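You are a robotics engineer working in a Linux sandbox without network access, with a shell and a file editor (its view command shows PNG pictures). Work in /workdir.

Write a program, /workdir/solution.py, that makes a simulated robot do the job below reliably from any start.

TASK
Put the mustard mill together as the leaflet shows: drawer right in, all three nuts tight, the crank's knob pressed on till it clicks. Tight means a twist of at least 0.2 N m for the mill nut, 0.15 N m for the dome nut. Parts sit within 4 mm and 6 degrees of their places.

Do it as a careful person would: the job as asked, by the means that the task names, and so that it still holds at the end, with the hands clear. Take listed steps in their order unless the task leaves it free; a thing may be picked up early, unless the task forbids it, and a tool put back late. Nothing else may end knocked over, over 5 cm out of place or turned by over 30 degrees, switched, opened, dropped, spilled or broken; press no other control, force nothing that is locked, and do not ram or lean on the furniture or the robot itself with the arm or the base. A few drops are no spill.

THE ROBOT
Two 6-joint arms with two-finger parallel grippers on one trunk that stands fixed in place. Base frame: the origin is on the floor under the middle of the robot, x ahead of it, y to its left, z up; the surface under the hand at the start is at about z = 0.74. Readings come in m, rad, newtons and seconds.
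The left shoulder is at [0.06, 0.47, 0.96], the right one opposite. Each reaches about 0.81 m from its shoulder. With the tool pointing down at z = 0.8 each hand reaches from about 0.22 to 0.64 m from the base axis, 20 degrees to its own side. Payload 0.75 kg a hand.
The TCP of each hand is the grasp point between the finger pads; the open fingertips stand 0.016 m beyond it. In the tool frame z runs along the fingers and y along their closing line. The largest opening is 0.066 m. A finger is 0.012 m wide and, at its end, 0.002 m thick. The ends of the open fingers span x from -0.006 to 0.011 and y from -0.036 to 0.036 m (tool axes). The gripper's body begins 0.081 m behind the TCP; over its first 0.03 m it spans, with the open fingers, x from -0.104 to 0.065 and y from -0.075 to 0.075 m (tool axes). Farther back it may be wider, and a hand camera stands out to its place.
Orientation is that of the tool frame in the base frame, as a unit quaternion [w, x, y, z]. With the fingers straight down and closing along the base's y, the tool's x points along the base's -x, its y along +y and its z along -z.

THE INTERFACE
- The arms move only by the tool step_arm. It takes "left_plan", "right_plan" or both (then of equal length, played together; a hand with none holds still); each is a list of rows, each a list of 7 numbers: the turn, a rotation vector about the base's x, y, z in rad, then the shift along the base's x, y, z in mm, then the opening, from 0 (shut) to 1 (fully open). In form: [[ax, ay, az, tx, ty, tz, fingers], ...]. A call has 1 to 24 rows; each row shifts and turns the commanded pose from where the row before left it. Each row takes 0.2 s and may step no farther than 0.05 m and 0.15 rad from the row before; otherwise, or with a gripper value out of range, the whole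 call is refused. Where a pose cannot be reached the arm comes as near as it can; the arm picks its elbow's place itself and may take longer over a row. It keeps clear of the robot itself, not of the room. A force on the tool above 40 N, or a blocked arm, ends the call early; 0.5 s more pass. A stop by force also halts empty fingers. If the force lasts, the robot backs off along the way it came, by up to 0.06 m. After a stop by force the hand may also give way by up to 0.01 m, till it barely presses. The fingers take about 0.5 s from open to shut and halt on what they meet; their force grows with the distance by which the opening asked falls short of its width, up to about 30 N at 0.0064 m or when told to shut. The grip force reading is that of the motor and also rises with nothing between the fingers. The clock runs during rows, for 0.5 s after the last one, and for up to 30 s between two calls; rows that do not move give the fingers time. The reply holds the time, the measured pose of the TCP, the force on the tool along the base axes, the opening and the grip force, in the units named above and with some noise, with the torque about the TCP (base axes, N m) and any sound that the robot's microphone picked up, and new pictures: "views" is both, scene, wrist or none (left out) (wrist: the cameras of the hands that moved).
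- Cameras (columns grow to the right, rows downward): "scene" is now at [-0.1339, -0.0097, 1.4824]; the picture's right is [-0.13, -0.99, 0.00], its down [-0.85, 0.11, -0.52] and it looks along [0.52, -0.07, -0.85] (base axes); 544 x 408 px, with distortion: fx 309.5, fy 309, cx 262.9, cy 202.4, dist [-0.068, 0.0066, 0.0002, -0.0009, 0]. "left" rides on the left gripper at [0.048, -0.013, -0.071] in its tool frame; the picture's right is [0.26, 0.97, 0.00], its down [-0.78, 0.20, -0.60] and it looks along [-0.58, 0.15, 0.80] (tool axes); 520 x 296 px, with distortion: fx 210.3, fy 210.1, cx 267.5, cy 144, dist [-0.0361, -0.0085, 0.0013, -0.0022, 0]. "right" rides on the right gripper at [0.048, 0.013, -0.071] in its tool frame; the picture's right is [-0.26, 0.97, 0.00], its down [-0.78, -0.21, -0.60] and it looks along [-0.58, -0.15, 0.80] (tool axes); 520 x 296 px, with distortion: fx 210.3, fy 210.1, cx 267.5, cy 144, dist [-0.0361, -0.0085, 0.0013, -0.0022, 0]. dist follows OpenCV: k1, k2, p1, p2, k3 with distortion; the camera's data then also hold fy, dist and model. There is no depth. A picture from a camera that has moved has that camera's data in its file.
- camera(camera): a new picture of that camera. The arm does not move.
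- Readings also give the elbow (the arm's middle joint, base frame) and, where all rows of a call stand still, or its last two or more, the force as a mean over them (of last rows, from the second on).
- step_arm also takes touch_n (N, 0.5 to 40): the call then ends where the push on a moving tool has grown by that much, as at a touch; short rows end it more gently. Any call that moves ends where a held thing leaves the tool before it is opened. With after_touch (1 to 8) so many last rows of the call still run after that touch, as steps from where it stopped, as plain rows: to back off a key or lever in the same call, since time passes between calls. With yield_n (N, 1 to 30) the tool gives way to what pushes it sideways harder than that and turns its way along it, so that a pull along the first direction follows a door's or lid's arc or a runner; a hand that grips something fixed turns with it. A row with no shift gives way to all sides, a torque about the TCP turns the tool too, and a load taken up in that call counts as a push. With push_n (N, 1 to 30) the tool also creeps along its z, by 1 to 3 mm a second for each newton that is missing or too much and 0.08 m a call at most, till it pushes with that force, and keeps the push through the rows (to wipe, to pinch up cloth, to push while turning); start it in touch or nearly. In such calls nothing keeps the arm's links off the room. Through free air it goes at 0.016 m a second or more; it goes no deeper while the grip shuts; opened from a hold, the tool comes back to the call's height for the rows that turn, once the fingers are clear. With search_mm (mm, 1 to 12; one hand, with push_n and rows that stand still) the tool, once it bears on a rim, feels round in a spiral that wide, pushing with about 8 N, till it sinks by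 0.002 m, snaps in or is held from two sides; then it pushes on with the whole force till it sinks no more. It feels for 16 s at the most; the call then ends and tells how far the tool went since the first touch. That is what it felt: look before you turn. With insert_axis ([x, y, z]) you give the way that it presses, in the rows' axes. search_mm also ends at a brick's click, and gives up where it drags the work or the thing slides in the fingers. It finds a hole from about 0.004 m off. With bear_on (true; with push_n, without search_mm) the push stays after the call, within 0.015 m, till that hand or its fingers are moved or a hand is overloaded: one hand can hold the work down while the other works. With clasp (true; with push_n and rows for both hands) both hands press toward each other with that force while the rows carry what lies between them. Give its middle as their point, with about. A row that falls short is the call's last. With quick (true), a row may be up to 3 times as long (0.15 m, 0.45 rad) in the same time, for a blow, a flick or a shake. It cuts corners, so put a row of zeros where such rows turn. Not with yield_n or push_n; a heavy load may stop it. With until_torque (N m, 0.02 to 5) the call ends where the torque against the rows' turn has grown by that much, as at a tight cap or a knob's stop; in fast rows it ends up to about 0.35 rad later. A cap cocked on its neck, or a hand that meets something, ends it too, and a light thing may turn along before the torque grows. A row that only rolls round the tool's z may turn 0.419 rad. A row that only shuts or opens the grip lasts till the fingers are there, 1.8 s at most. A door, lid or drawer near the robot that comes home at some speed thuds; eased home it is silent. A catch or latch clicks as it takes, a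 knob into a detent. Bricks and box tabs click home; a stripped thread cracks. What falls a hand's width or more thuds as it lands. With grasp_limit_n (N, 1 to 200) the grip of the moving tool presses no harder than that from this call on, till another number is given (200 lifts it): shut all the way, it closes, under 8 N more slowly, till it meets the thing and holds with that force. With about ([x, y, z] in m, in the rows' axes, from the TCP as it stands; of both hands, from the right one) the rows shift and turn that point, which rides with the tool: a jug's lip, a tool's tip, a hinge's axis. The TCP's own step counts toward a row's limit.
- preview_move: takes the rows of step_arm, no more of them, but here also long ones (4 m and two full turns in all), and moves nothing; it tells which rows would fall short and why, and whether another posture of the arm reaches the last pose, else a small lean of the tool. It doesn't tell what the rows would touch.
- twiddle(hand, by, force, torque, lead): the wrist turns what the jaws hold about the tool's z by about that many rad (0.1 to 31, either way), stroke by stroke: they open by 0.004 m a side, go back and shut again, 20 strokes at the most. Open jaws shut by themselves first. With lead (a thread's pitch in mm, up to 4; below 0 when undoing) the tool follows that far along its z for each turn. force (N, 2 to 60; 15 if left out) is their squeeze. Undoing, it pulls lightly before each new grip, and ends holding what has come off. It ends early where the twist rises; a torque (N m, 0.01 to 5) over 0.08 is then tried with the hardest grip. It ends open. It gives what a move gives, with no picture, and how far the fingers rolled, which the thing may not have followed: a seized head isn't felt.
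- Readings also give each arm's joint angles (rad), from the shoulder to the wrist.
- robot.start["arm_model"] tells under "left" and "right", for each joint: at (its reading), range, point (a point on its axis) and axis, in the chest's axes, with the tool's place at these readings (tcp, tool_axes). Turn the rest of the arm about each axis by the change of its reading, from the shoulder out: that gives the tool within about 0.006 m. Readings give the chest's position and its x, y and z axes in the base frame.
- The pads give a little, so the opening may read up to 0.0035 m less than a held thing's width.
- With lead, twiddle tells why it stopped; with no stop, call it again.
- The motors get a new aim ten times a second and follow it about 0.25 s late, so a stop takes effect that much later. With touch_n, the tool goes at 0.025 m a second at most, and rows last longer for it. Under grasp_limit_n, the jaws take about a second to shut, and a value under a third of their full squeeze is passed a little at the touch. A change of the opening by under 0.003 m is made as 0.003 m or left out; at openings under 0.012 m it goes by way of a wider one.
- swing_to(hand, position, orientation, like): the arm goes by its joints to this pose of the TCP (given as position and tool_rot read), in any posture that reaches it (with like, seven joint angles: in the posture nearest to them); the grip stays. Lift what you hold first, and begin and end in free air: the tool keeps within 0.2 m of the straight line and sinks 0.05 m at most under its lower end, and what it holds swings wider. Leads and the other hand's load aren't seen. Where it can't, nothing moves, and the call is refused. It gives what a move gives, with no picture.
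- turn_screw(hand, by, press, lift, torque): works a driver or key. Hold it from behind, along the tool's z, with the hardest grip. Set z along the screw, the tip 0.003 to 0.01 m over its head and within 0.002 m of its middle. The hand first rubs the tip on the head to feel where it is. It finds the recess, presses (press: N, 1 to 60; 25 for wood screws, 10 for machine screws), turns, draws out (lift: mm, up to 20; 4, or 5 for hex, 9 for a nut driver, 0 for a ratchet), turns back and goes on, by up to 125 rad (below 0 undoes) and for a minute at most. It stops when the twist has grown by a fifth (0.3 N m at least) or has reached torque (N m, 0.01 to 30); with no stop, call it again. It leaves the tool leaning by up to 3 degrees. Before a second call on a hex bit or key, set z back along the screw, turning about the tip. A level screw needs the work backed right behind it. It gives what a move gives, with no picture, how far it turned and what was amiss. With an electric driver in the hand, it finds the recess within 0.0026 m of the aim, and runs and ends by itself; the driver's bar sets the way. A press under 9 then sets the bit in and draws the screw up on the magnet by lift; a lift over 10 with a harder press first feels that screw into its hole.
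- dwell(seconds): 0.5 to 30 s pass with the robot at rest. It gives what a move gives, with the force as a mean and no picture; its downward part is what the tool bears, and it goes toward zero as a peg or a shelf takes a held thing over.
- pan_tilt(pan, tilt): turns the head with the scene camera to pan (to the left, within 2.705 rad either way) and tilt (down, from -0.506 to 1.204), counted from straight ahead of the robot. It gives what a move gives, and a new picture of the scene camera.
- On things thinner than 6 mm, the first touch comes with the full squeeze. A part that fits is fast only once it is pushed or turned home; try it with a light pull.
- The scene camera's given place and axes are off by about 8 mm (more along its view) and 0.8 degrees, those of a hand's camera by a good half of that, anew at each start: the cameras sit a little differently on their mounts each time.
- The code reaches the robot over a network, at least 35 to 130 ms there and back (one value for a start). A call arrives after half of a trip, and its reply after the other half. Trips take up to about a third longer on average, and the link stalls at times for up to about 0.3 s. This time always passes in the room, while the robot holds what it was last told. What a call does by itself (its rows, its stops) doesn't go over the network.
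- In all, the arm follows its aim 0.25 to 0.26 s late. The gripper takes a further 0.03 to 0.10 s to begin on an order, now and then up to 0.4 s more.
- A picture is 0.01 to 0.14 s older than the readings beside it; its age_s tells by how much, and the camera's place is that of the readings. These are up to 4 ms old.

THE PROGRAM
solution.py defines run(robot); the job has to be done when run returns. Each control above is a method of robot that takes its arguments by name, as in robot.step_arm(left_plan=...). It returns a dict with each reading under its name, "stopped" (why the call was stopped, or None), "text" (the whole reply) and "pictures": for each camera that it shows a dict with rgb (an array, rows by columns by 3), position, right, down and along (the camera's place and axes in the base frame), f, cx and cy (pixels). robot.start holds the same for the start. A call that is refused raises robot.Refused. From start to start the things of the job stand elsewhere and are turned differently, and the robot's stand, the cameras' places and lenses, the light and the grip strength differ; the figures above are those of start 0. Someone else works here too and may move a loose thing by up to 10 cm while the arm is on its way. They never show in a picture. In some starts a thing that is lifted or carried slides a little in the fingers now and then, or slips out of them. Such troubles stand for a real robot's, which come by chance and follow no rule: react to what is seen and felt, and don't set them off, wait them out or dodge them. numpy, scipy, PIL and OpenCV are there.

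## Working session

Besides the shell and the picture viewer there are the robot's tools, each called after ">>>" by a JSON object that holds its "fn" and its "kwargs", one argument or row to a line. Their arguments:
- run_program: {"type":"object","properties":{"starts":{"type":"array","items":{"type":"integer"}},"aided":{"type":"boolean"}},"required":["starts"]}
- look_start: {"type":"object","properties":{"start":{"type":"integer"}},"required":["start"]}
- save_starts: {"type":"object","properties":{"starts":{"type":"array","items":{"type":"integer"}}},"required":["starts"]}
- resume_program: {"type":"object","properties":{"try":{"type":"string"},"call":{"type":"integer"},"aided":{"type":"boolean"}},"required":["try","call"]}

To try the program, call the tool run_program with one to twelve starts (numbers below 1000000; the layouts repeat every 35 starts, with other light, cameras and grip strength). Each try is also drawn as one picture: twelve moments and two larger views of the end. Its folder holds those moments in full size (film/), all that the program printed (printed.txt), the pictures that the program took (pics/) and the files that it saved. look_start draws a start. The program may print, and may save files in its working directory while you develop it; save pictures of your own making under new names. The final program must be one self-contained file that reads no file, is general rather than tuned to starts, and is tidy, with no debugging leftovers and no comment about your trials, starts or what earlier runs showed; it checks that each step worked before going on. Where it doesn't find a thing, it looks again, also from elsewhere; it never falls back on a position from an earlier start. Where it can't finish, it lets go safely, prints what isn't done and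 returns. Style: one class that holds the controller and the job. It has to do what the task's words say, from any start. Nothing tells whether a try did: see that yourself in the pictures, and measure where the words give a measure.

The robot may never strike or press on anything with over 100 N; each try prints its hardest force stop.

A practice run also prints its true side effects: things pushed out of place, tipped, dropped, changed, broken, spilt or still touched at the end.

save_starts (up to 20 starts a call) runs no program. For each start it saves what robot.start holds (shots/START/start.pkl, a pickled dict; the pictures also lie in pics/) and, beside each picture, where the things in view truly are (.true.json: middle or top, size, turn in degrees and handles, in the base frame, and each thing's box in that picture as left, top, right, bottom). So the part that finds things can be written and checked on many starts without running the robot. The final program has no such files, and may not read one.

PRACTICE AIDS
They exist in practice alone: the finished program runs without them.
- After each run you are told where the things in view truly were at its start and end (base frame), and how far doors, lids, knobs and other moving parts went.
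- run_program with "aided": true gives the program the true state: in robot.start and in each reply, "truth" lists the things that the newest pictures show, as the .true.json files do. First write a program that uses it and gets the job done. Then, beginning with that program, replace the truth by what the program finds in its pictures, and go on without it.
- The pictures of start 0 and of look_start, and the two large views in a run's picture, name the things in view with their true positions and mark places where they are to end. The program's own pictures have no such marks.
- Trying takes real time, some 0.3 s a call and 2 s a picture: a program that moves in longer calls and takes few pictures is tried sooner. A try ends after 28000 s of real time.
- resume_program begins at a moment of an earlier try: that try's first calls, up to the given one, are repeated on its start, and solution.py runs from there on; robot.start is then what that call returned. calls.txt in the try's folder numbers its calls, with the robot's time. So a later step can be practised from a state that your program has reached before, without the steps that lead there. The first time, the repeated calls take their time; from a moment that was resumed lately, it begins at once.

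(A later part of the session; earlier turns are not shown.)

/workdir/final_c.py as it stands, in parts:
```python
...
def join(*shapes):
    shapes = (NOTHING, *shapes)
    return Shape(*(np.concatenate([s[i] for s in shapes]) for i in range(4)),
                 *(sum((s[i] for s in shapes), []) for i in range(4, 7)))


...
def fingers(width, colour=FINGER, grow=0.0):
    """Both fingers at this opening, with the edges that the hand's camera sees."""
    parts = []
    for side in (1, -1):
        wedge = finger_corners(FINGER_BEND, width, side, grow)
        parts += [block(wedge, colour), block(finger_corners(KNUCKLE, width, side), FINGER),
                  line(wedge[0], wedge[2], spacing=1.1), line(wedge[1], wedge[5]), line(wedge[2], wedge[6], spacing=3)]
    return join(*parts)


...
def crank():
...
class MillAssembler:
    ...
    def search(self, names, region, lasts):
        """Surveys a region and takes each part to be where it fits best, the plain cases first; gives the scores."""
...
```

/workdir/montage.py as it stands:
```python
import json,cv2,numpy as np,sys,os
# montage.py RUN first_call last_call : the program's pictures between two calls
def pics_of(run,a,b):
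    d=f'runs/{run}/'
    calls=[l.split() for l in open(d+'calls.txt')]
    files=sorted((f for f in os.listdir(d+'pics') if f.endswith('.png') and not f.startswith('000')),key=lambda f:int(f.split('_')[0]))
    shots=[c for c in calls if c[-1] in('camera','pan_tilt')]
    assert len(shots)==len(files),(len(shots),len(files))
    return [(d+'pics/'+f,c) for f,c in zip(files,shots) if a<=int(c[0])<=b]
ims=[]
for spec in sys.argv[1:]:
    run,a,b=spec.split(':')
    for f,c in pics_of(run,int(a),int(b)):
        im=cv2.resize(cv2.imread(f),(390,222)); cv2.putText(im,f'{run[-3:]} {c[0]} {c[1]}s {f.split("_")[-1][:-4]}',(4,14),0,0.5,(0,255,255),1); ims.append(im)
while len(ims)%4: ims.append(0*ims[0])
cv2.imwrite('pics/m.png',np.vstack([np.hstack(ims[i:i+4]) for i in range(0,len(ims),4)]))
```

View /workdir/pics/m.png

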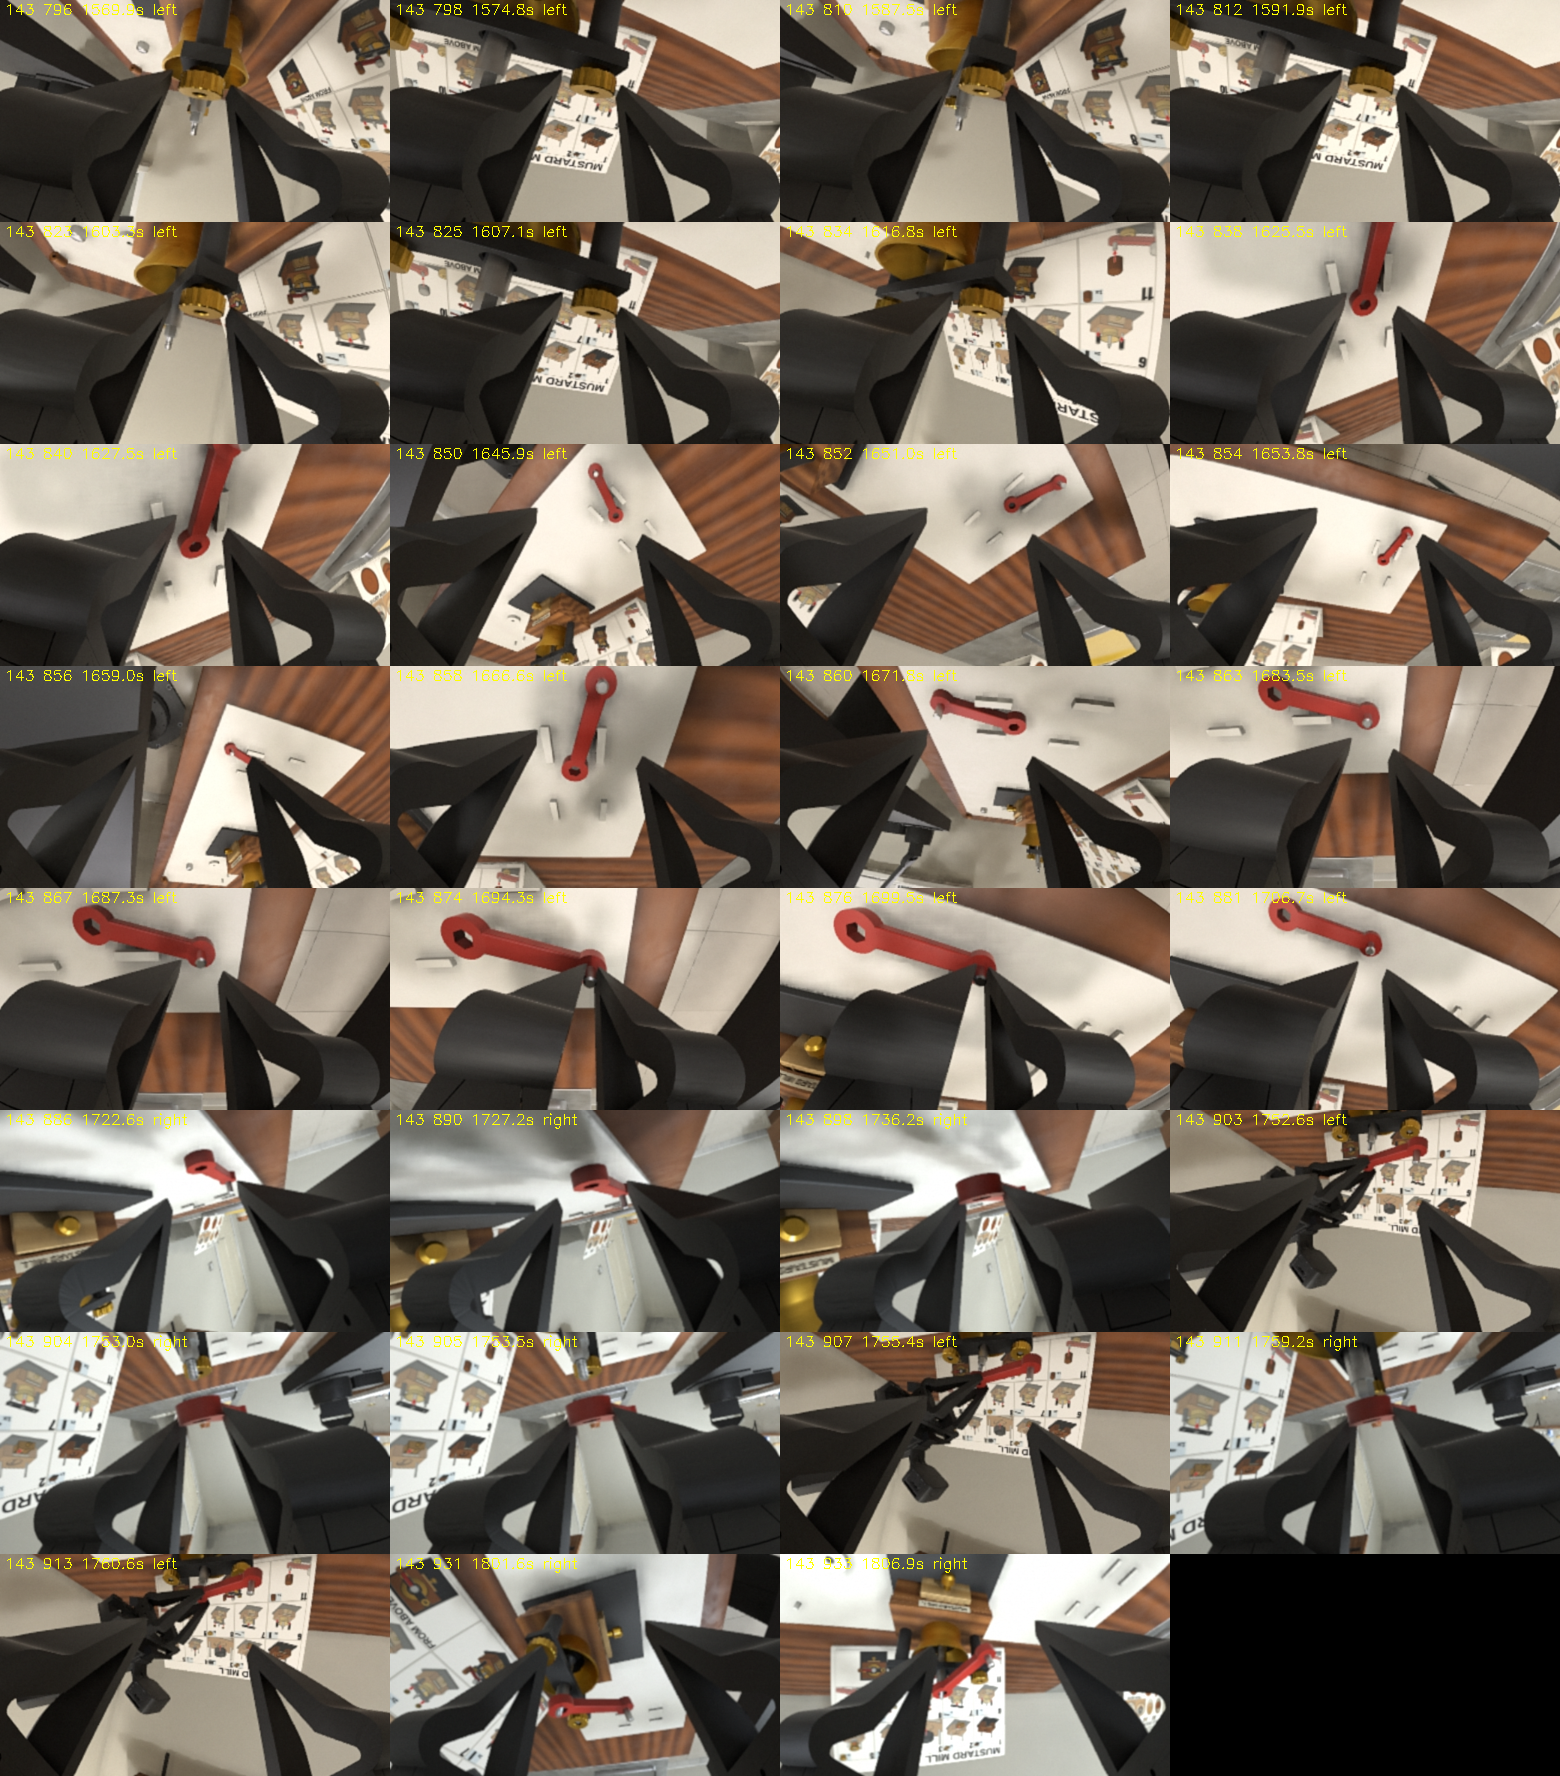

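```bash
cd /workdir && cat src/d_search.py
```

```text
# ---------------------------------------------------------------- searching pictures

# camera: its pose over the board; hands: their solids there at the time
View = namedtuple('View', 'picture camera hands')
# At every second pixel of a view: its likeness to each colour, and the depth and colour of the things known.
Study = namedtuple('Study', 'view likeness depth colours')
Find = namedtuple('Find', 'score pose doubt')
# Lightness, warmth and greenness of a tone, and those of each colour as it looks from afar, with their spreads.
HUE_AXES = np.array([(1 / 3, 1 / 3, 1 / 3), (1, 0, -1), (-0.5, 1, -0.5)])
HUES = np.array([(5.42, 0.04, 0.01), (4.72, 0.42, -0.04), (4.78, 0.47, -0.015), (4.9, 0.43, 0.05), (4.58, 0.01, 0),
                 (4.42, 0.03, 0), (4.76, 0.01, 0), (4.83, 0.78, 0.2), (4.68, 0.58, -0.23), (5.08, 0.04, 0)])
HUE_SPREADS = ((0.22, 0.06, 0.03) + np.abs(HUES[:, 1:]) @ ((0.12, 0.14, 0), (0, 0, 0.18))
               - np.outer(np.arange(len(HUES)) == WHITE, 0.07 * X))
CELL, LAYERS = 4.0, np.array([4, 11, 18, 26, 35, 45, 56, 72, 92, 112])


def backdrop(view, solids):
    """The depth and the colour of the solids at every second pixel of a view."""
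    rows, columns = view.picture.rgb[::2, ::2].shape[:2]
    rays = rays_of(view.picture.lens, 2 * lattice(range(columns), range(rows)))
    return [a.reshape(rows, columns) for a in cast(moved(solids, inverse(view.camera)), np.zeros(3), rays)]


def white_sheet(picture, view, corners, places, yaws):
    """The pose at which a white quadrangle stands out most from all round it but the robot's trunk, and by how much."""
    rim = join(*(line(corners[i - 1], corners[i], spacing=25) for i in range(4)))
    inward = 9 * np.cross(unit(np.cross(corners[1] - corners[0], corners[2] - corners[1])), rim.tangents)
    blue = cv2.GaussianBlur(picture.tone[..., 2], (0, 0), 1.0)
    trunk = backdrop(View(picture, picture.given, NOTHING), moved(bare(TRUNK), pose(25 * X)))[0] < np.inf
    blue[cv2.resize(trunk.astype(np.uint8), blue.shape[::-1]) > 0] = np.nan

    def blue_at(points, yaw):
        return sample(blue, project(picture.lens, apply(view, places[:, None] + points @ turn(Z, yaw).T)))

    contrasts = np.array([np.nan_to_num(blue_at(rim.points + inward, yaw) - blue_at(rim.points - inward, yaw)).mean(1)
                          for yaw in yaws])
    i, j = np.unravel_index(contrasts.argmax(), contrasts.shape)
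    return pose(places[j], turn(Z, yaws[i])), contrasts.max()


def study_of(view, furniture):
    """The colours are taken as under an even white light, going by the board or else by the table."""
    depth, colours = backdrop(view, join(furniture, view.hands))
    rgb = cv2.GaussianBlur(view.picture.rgb, (0, 0), 0.9)[::2, ::2]
    ground = WHITE if (colours == WHITE).sum() > 300 else TABLE
    if (colours == ground).any():
        rgb = rgb * COLOURS[ground] / np.maximum(np.percentile(rgb[colours == ground], 60, axis=0), 5)
    light = ndimage.grey_closing(np.where(colours == WHITE, rgb[..., 2] / COLOURS[WHITE, 2], 0), 41)
    light = ndimage.gaussian_filter(np.where(light > 0.5, np.clip(light, 0.7, 1.6), 1), 3)
    hues = np.log(rgb / light[..., None] + 40) @ HUE_AXES.T
    likeness = np.exp(-0.5 * (((hues[:, :, None] - HUES) / HUE_SPREADS) ** 2).sum(-1))
    return Study(view, likeness, np.minimum(depth, 9999).astype(np.float32), colours)


def take_in(study, solids):
    """Adds to the things known in a study."""
    depth, colours = backdrop(study.view, solids)
    nearer = depth < study.depth
    study.depth[nearer], study.colours[nearer] = depth[nearer], colours[nearer]


def votes(study, points, colours):
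    """How well a study shows the points, and that times how much more they look like these colours than the known."""
    points = apply(inverse(study.view.camera), points)
    pixels = project(study.view.picture.lens, points)
    shown = in_frame(study.view.picture, pixels) & (points[..., 2] > 30)
    column, row = np.moveaxis((pixels * shown[..., None] / 2).round().astype(int), -1, 0)
    shown &= cv2.erode(study.depth, np.ones((3, 3)))[row, column] > points[..., 2] - 12
    like, known = study.likeness[row, column, colours], study.colours[row, column]
    usual = study.likeness[row, column, np.where((0 <= known) & (known < STEEL), known, colours)]
    weight = shown * (250 / np.maximum(np.linalg.norm(points, axis=-1), 200)) ** 3
    return np.array([weight, weight * ((like - usual) / (like + usual + 0.15) - 0.3 * (like < 0.03))])


def ground_under(places):
    x, y = places[..., :1], places[..., 1:2]
    on_board = (BOARD[0] < x) & (x < BOARD[1]) & (BOARD[2] < y) & (y < BOARD[3])
    return places * (1, 1, 0) + Z * np.where(on_board, 0, TABLE_TOP)


@functools.cache
def core(sort):
    """Some points just under a part's surface, with their colours."""
    kind_, points, colours = KINDS[sort], [], []
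    targets = lattice(*(np.linspace(a, b, int((b - a) / 5) + 3)[1:-1]
                        for a, b in zip(kind_.skin.min(0), kind_.skin.max(0))))
    for way in (X, -X, Y, -Y, Z, Z):
        rays = unit(targets - 2000 * way)
        depth, colour = cast(kind_.shape, 2000 * way, rays)
        points += list(2000 * way + rays[colour >= 0] * (depth[colour >= 0, None] + 2))
        colours += list(colour[colour >= 0])
    pick = np.random.default_rng(0).permutation(len(points))[:70]
    return np.array(points)[pick], np.array(colours)[pick]


def mismatch(kind_, a, b):
    """By what distance and angle a part's pose differs from the nearest twin of another."""
    middle, axis = pose(kind_.middle), Z if len(kind_.twins) >= len(SPINS) else X
    return np.array([apart(a @ middle, b @ middle)[0],
                     min(angle_between(a[:3, :3] @ axis, (b @ twin)[:3, :3] @ axis)
                         for twin in (kind_.twins[0], kind_.twins[-1]))])


def proposals(sort, studies, region):
    """The poses in a region (x0, x1, y0, y1) at which the studies show most of a part's colours, the best first."""
    kind_, (points, colours), options = KINDS[sort], core(sort), []
    xs, ys = np.arange(*region[:2], CELL), np.arange(*region[2:], CELL)
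    places = ground_under(lattice(xs, ys, [0])).reshape(len(ys), len(xs), 3)

    @functools.cache
    def agreement(colour, layer):
        weight, total = sum(votes(study, places + LAYERS[layer] * Z, colour) for study in studies)
        return np.pad(total / (weight + 0.4), 25, constant_values=-0.3)

    for rest, lift in itertools.product(kind_.rests, (0, 7)):
        for yaw in range(0, 360, 360 if len(kind_.twins) >= len(SPINS) and rest[2, 2] > 0.99 else 15):
            lie = pose(lift * Z, turn(Z, yaw)) @ rest
            at = apply(lie, points)
            cells = zip(colours, np.abs(at[:, 2:] - LAYERS).argmin(1), (at[:, :2] / CELL).round().astype(int) + 25)
            score = np.mean([agreement(colour, layer)[j:j + len(ys), i:i + len(xs)]
                             for colour, layer, (i, j) in cells], 0)
            peaks = np.argwhere((score == ndimage.maximum_filter(score, 7)) & (score > 0.03))
            options += [(score[j, i] - lift / 200, pose(places[j, i]) @ lie) for j, i in peaks]
    chosen = []
    for _, m in sorted(options, key=lambda option: -option[0]):
        others = np.reshape([mismatch(kind_, m, other) for other in chosen], (-1, 2))
        if (others > (14, 35)).any(1).all() and (others[:, 0] < 25).sum() < 4:
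            chosen.append(m)
            yield m


def refined(sort, m, sway, studies, furniture):
    """Draws a part's pose onto its edges in the best views of it, tilting it by about the sway, and scores it."""
    kind_, (points, colours), matches = KINDS[sort], core(sort), {}
    doubt = doubt_of(pose(kind_.middle, m[:3, :3].T), (sway, sway, 7), (3, 3, 0.5 + sway / 3))
    clear = np.array([votes(study, apply(m, points), colours)[0].mean() for study in studies])
    best = [i for i in np.argsort(-clear)[:4] if clear[i] > 0.15 * clear.max()]
    for i in best + best[:2]:
        view = studies[i].view
        expected = inverse(view.camera) @ m
        slopes = adjoint(expected)
        spread = slopes @ doubt @ slopes.T + doubt_of(expected @ pose(kind_.middle), 0.7, 1.3)
        found = fit(view.picture, kind_.shape, expected, spread,
                    [moved(join(furniture, view.hands), inverse(view.camera))], 2)
        matches[i] = found.match
        if found.match > 0.4:
            gain = np.linalg.solve(spread, slopes @ doubt).T
            m = m @ pose_of(gain @ motion_of(found.view @ inverse(expected)))
            doubt = doubt - gain @ (spread - found.doubt) @ gain.T
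    weight, total = sum(votes(study, apply(m, points), colours) for study in studies).mean(1)
    match = sum(clear[i] * match for i, match in matches.items()) / (clear[best].sum() + 0.03)
    return Find(match + 0.5 * total / (weight + 0.2), m, doubt)


def hole_shown(m, views):
    """How much the views speak for, or against, a dark hole in the foot of a knob at this pose."""
    total = 0.0
    for view in views:
        seen, picture = inverse(view.camera) @ m, view.picture
        middle, rim = (sample(picture.tone[..., 0], project(picture.lens, apply(seen, circle(r, 0).points)))
                       for r in (2, 8.5))
        total += max(unit(seen[:3, 3]) @ seen[:3, 2] - 0.25, 0) * (np.median(rim) - np.percentile(middle, 30) - 0.3)
    return total
```

```bash
cd /workdir && for s in 168 156 160 150 165; do echo -n "$s: "; grep -E "dwell" runs/055_start$s/calls.txt | awk '{printf "%s@%s ", $1,$2}'; echo; done; python3 montage.py 055_start161:385:450 055_start161:690:697
```

```text
168: 818@1470.7 857@1545.8 1336@2250.5 
156: 318@608.3 863@1596.6 1275@2306.2 
160: 284@673.7 906@1756.1 957@1871.3 1305@2510.9 
150: 447@776.9 544@944.1 1367@2296.9 
165: 1533@2273.2 1706@2576.6 
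```

View /workdir/pics/m.png

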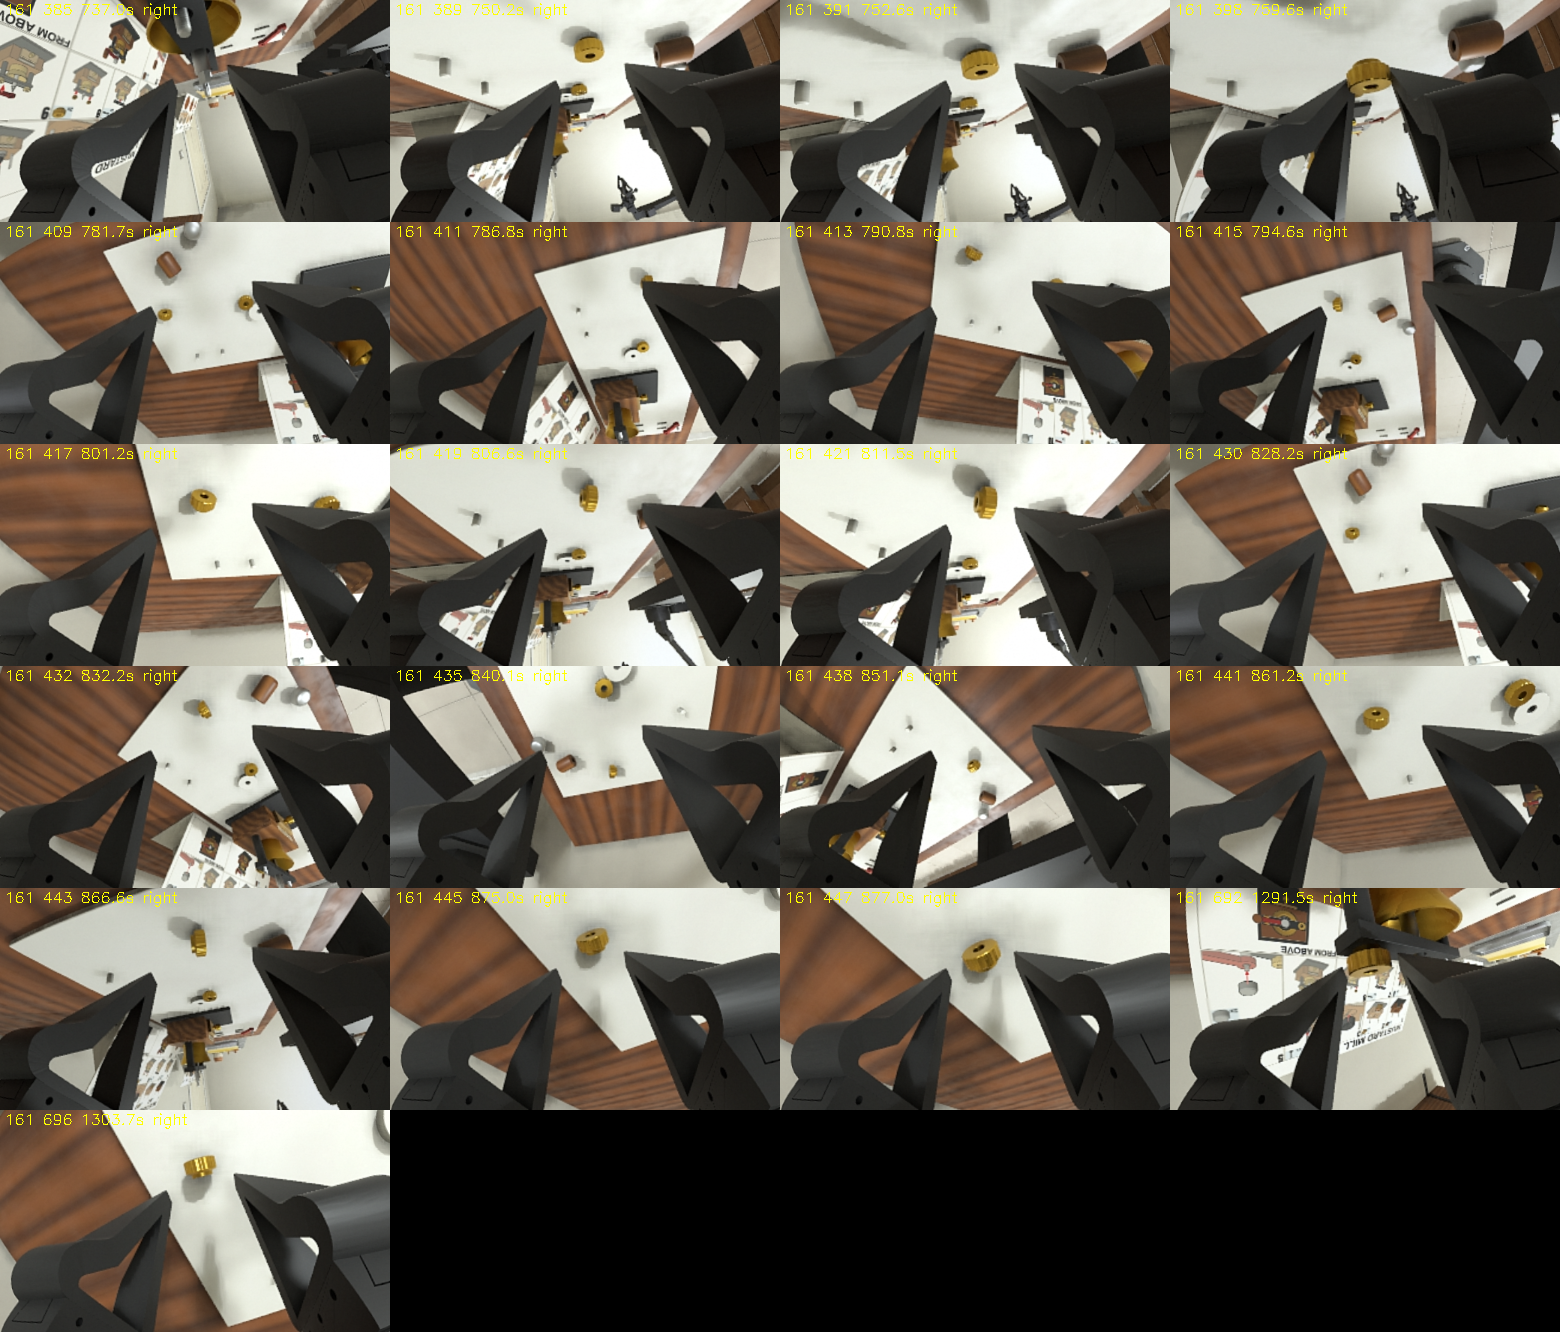

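```bash
cd /workdir && python3 montage.py 055_start168:808:820 055_start168:846:860 055_start156:853:866 055_start160:896:910 055_start160:946:960 
```

```text
(no output)
```

View /workdir/pics/m.png

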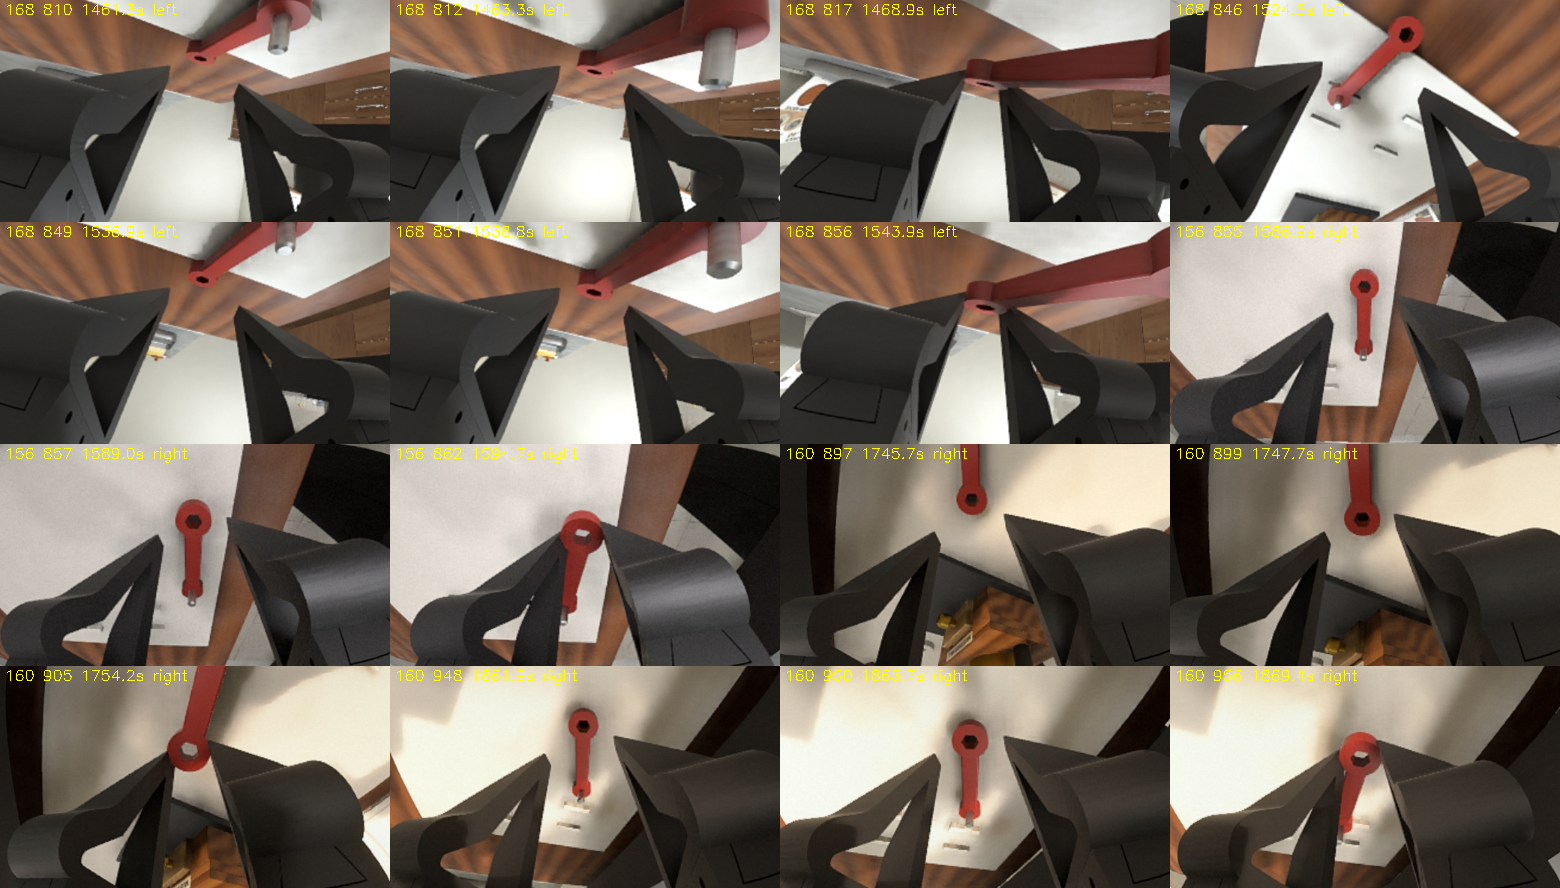

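```bash
cd /workdir && cat > /tmp/q.py <<'E'
import glob,re
rows=[]
for f in sorted(glob.glob('/workdir/runs/0[45]*/log.txt')):
    L=open(f).read().split('\n')
    for i,l in enumerate(L):
        m=re.search(r'PLAN crank (\w+) (\w+) .*pick az (-?\d+) lean (\d+)',l)
        if not m: continue
        for j in range(i+1,min(i+25,len(L))):
            if 'PLAN' in L[j]: break
            w=re.search(r'\] width ([\d.]+)',L[j])
            if w:
                y=re.search(r'yaw (-?[\d.]+)',L[j+1]); k=[x for x in L[j+1:j+5] if ' look ' in x]
                if y and k:
                    c=re.search(r'crank(!?) ([\d.]+)/(\d+) ([\d.]+)mm ([\d.]+)d',k[0])
                    if c: rows.append((round((float(y[1])-int(m[3])+180)%360-180),int(m[4]),round(float(w[1]),1),c[1]+c[2],c[5],f.split('/')[-2]))
                break
for r in sorted(rows,key=lambda r:abs(r[0])): print(*r)
E
python3 /tmp/q.py; python3 montage.py 055_start150:425:450
```

```text
-2 38 27.1 0.76 0.2 049_start86
-16 6 13.2 0.80 2.2 051_start125
18 48 24.4 0.75 0.4 051_start105
20 26 24.5 0.76 5.1 049_start47
21 27 24.5 0.77 4.5 049_start72
22 34 24.6 0.74 0.8 049_start101
-24 6 13.5 0.78 0.5 048_start55
26 7 13.3 0.67 0.9 049_start72
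-28 1 13.5 0.78 0.2 051_start71
34 1 23.8 0.79 12.5 048_start55
34 1 23.5 0.73 12.5 051_start125
36 1 26.8 0.45 22.0 049_start38
60 1 13.4 0.77 1.8 041_start40
76 13 13.2 0.69 2.0 049_start46
76 1 13.3 0.79 0.8 049_start96
77 13 13.2 0.74 1.0 041_start46
-83 2 13.2 0.76 0.6 041_start46
87 19 13.5 0.74 2.0 048_start73
90 20 13.4 0.80 1.6 051_start105
-130 10 13.3 0.74 0.7 041_start45
-148 39 23.8 0.62 1.9 049_start76
150 39 23.4 0.66 2.8 049_start48
-151 48 23.6 0.66 11.1 051_start115
-152 44 23.6 0.56 1.8 051_start109
-153 6 25.8 0.53 1.5 048_start47
153 45 23.5 0.78 2.3 051_start110
153 44 23.7 0.73 2.0 051_start119
-153 46 23.8 0.80 1.7 051_start122
-157 37 23.7 0.81 0.6 051_start113
158 52 23.6 0.51 2.9 049_start38
-160 51 23.5 0.62 8.7 048_start74
-160 51 23.6 0.47 0.7 048_start96
160 51 25.2 0.56 3.2 049_start96
160 44 24.4 0.52 10.7 051_start105
161 51 23.8 0.54 4.0 048_start73
-161 52 23.6 !0.41 0.7 048_start96
-161 39 23.5 0.54 1.4 049_start71
161 45 23.6 0.47 0.9 051_start123
162 51 23.8 !0.39 0.9 051_start105
162 52 23.5 0.55 7.2 051_start71
163 25 26.9 0.59 1.0 048_start47
163 55 23.6 0.62 6.3 051_start124
164 25 23.5 0.54 1.5 049_start46
164 46 23.7 0.79 6.0 049_start79
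165 38 23.5 !0.42 1.7 049_start46
-166 42 13.2 0.72 1.5 041_start44
166 56 23.5 0.50 1.2 049_start47
-166 38 25.6 0.50 1.8 051_start112
-166 38 23.6 0.59 2.4 051_start122
169 4 13.4 0.72 1.9 049_start47
-176 38 27.0 0.75 9.9 051_start71
178 49 13.4 0.66 1.3 041_start40
178 45 13.3 0.70 1.0 041_start45
-178 66 13.2 0.71 1.9 041_start48
-179 44 13.6 0.67 0.7 041_start39
-179 43 13.4 0.70 1.7 041_start40
-179 43 13.5 0.76 1.0 041_start49
-179 37 27.0 0.86 6.3 049_start71
180 39 13.2 0.60 4.2 041_start48
-180 45 13.3 0.80 0.5 041_start50
-180 35 13.3 0.69 0.7 041_start65
-180 38 27.0 0.77 0.7 048_start50
-180 38 27.0 0.79 1.0 049_start50
```

View /workdir/pics/m.png

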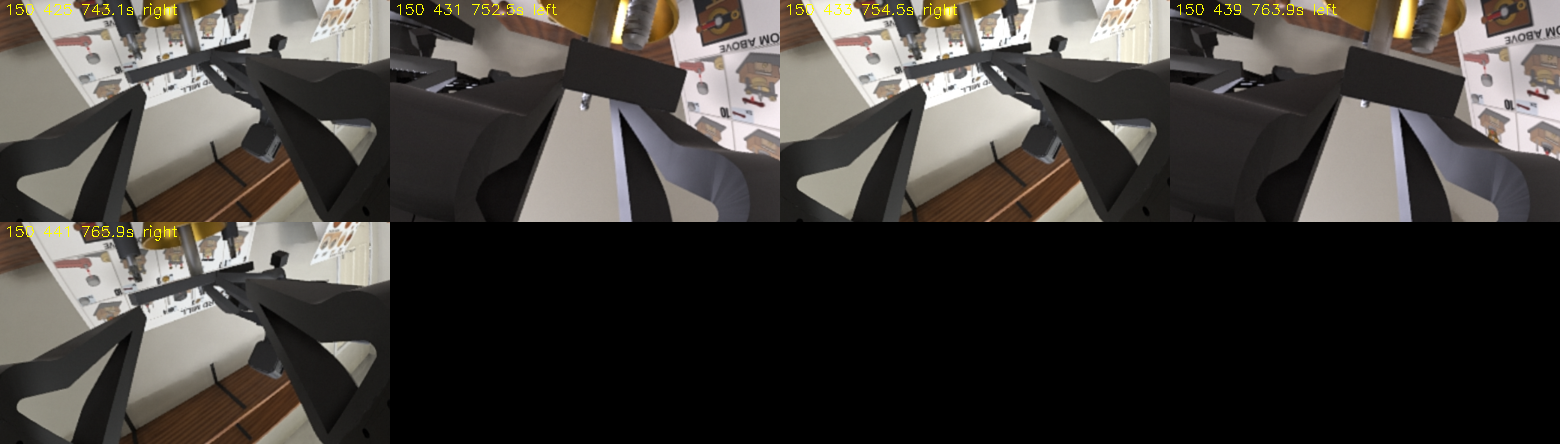

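```bash
cd /workdir && cat > /tmp/q.py <<'E'
import glob,re
for f in sorted(glob.glob('/workdir/runs/0[345]*/log.txt')):
    L=open(f).read().split('\n'); plan=''
    for i,l in enumerate(L):
        if 'PLAN' in l: plan=' '.join(l.split('PLAN ')[1].split()[:3])
        if 'TROUBLE' in l and ('left the tool' in l or 'not seen in the hand' in l):
            row=re.search(r'row (\d+)',l); fs=re.findall(r"'(\w+):\d+'",l)
            nxt=next((x for x in L[i:i+80] if 'FINDS' in x),'')
            print(f.split('/')[-2],plan,'row',row and row[1],[x for x in fs if x not in('put_on','move','drive','send','follow')],nxt.split('||')[-1][:60])
E
python3 /tmp/q.py; python3 montage.py 055_start143:315:345 055_start165:1330:1334 055_start165:1400:1404 055_start165:1520:1560;  sed -n '315,330p' runs/055_start143/calls.txt | tr '\n' ';' | sed 's/ s step_arm//g; s/ s camera/c/g'
```

```text
036_start3 mill nut 1 row 5 ['pick', 'lift', 'lift', 'slide']   true [ -94. -210.    7.] yaw 49.0 tilt 0 
036_start3 mill nut 1 row 4 ['place', 'travel']   true [-196.  -34.    7.] yaw 54.0 tilt 0 
036_start8 ring right mill row 5 ['pick', 'lift', 'lift', 'slide']   true [-185.  -66.   13.] yaw 94.0 tilt 0 
036_start8 mill nut 1 row 3 ['secure', 'secure', 'tighten', 'twist_after']   true [ -2. -58. 142.] yaw -143.0 tilt 0 
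036_start8 dome nut right row 3 ['secure', 'secure', 'tighten', 'twist_after']   true [  4.  -3. 173.] yaw 136.0 tilt 0 
036_start8 dome nut right row 1 ['secure', 'secure', 'tighten', 'twist_after']   true [  3.  -2. 173.] yaw 136.0 tilt 0 
036_start8 dome nut right row 3 ['secure', 'secure', 'tighten', 'twist_after']   true [  4.  -3. 173.] yaw 138.0 tilt 0 
037_start1 bridge left mill row 5 ['pick', 'lift', 'lift', 'slide']   true [-51. 290.  12.] yaw -90.0 tilt 0 
037_start1 crank left mill row 3 ['place', 'travel']   true [-147.  231.   16.] yaw -153.0 tilt 16 
037_start2 hopper right mill row 6 ['place', 'travel']   true [ -6. 187.  25.] yaw -178.0 tilt 0 
037_start21 ring right board row 14 ['place', 'travel']   true [-189. -158.   13.] yaw -49.0 tilt 0 
037_start21 mill nut 2 row 5 ['pick', 'lift', 'lift', 'slide']   true [ -84. -172.    7.] yaw 86.0 tilt 0 
041_start39 cone right board row None ['pick']   true [-190.  -54.   61.] yaw 0.0 tilt 0 
041_start39 mill nut 2 row 5 ['place', 'travel']   true [ -48. -347.   13.] yaw -32.0 tilt 90 
041_start40 pillar 1 right row 5 ['pick', 'lift', 'lift', 'slide']   true [  40. -210.   29.] yaw -119.0 tilt 0 
041_start40 pillar 1 right row 5 ['pick', 'lift', 'lift', 'slide']   true [  39. -211.   29.] yaw -119.0 tilt 0 
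041_start48 crank left mill row 16 ['place', 'pass_gate', 'pass_gate']   true [-19.  38. 146.] yaw 146.0 tilt 56 
041_start55 drawer right mill row 3 ['place', 'pass_gate', 'pass_gate', 'slide']   true [-120.    2.   31.] yaw -90.0 tilt 24 
041_start55 dome nut right row 5 ['pick', 'lift', 'lift', 'slide']   true [-104. -232.    9.] yaw 105.0 tilt 0 
041_start65 drawer left mill row 5 ['pick', 'lift', 'lift', 'slide']   true [-149.  152.   18.] yaw -90.0 tilt 0 
048_start55 bridge right mill row 1 ['place', 'travel']   true [-48. 290.  12.] yaw -90.0 tilt 0 
048_start96 crank left mill row None ['pick']   true [-130.  336.   13.] yaw -180.0 tilt 0 
049_start46 crank right mill row None ['pick']   true [-203.  147.   13.] yaw -104.0 tilt 0 
049_start50 drawer left board row 5 ['pick', 'lift', 'lift', 'slide']   true [-137.  168.   18.] yaw 100.0 tilt 0 
049_start50 bridge left mill row 5 ['pick', 'lift', 'lift', 'slide']   true [-46. 290.  12.] yaw -90.0 tilt 0 
049_start50 bridge left board row 14 ['place', 'travel']   true [-153.  124.    5.] yaw -89.0 tilt 0 
049_start71 crank left mill row 15 ['place', 'pass_gate', 'pass_gate']   true [-27.  19. 146.] yaw 145.0 tilt 51 
051_start105 crank left mill row None ['pick']   true [-111.  320.   17.] yaw -85.0 tilt 22 
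051_start109 ring right mill row 5 ['pick', 'lift', 'lift', 'slide']   true [-182. -160.   13.] yaw -64.0 tilt 0 
051_start109 mill nut 1 row 5 ['pick', 'lift', 'lift', 'slide']   true [ -46. -234.    7.] yaw -90.0 tilt 0 
051_start112 mill nut 2 row 5 ['pick', 'lift', 'lift', 'slide']   true [  16. -150.    7.] yaw 165.0 tilt 0 
051_start123 drawer left mill row 6 ['place', 'travel']   true [-218.  145.   18.] yaw -90.0 tilt 0 
051_start71 crank left mill row 5 ['place', 'travel']   true [-150.  224.   13.] yaw -143.0 tilt 0 
315 673.6c;316 674.5c;317 680.7;318 683.8;319 684.0c;320 685.9;321 686.0c;322 687.4;323 688.2;324 689.1;325 690.1;326 691.9;327 692.0c;328 695.9;329 697.5 s dwell;330 698.4 s swing_to;
```

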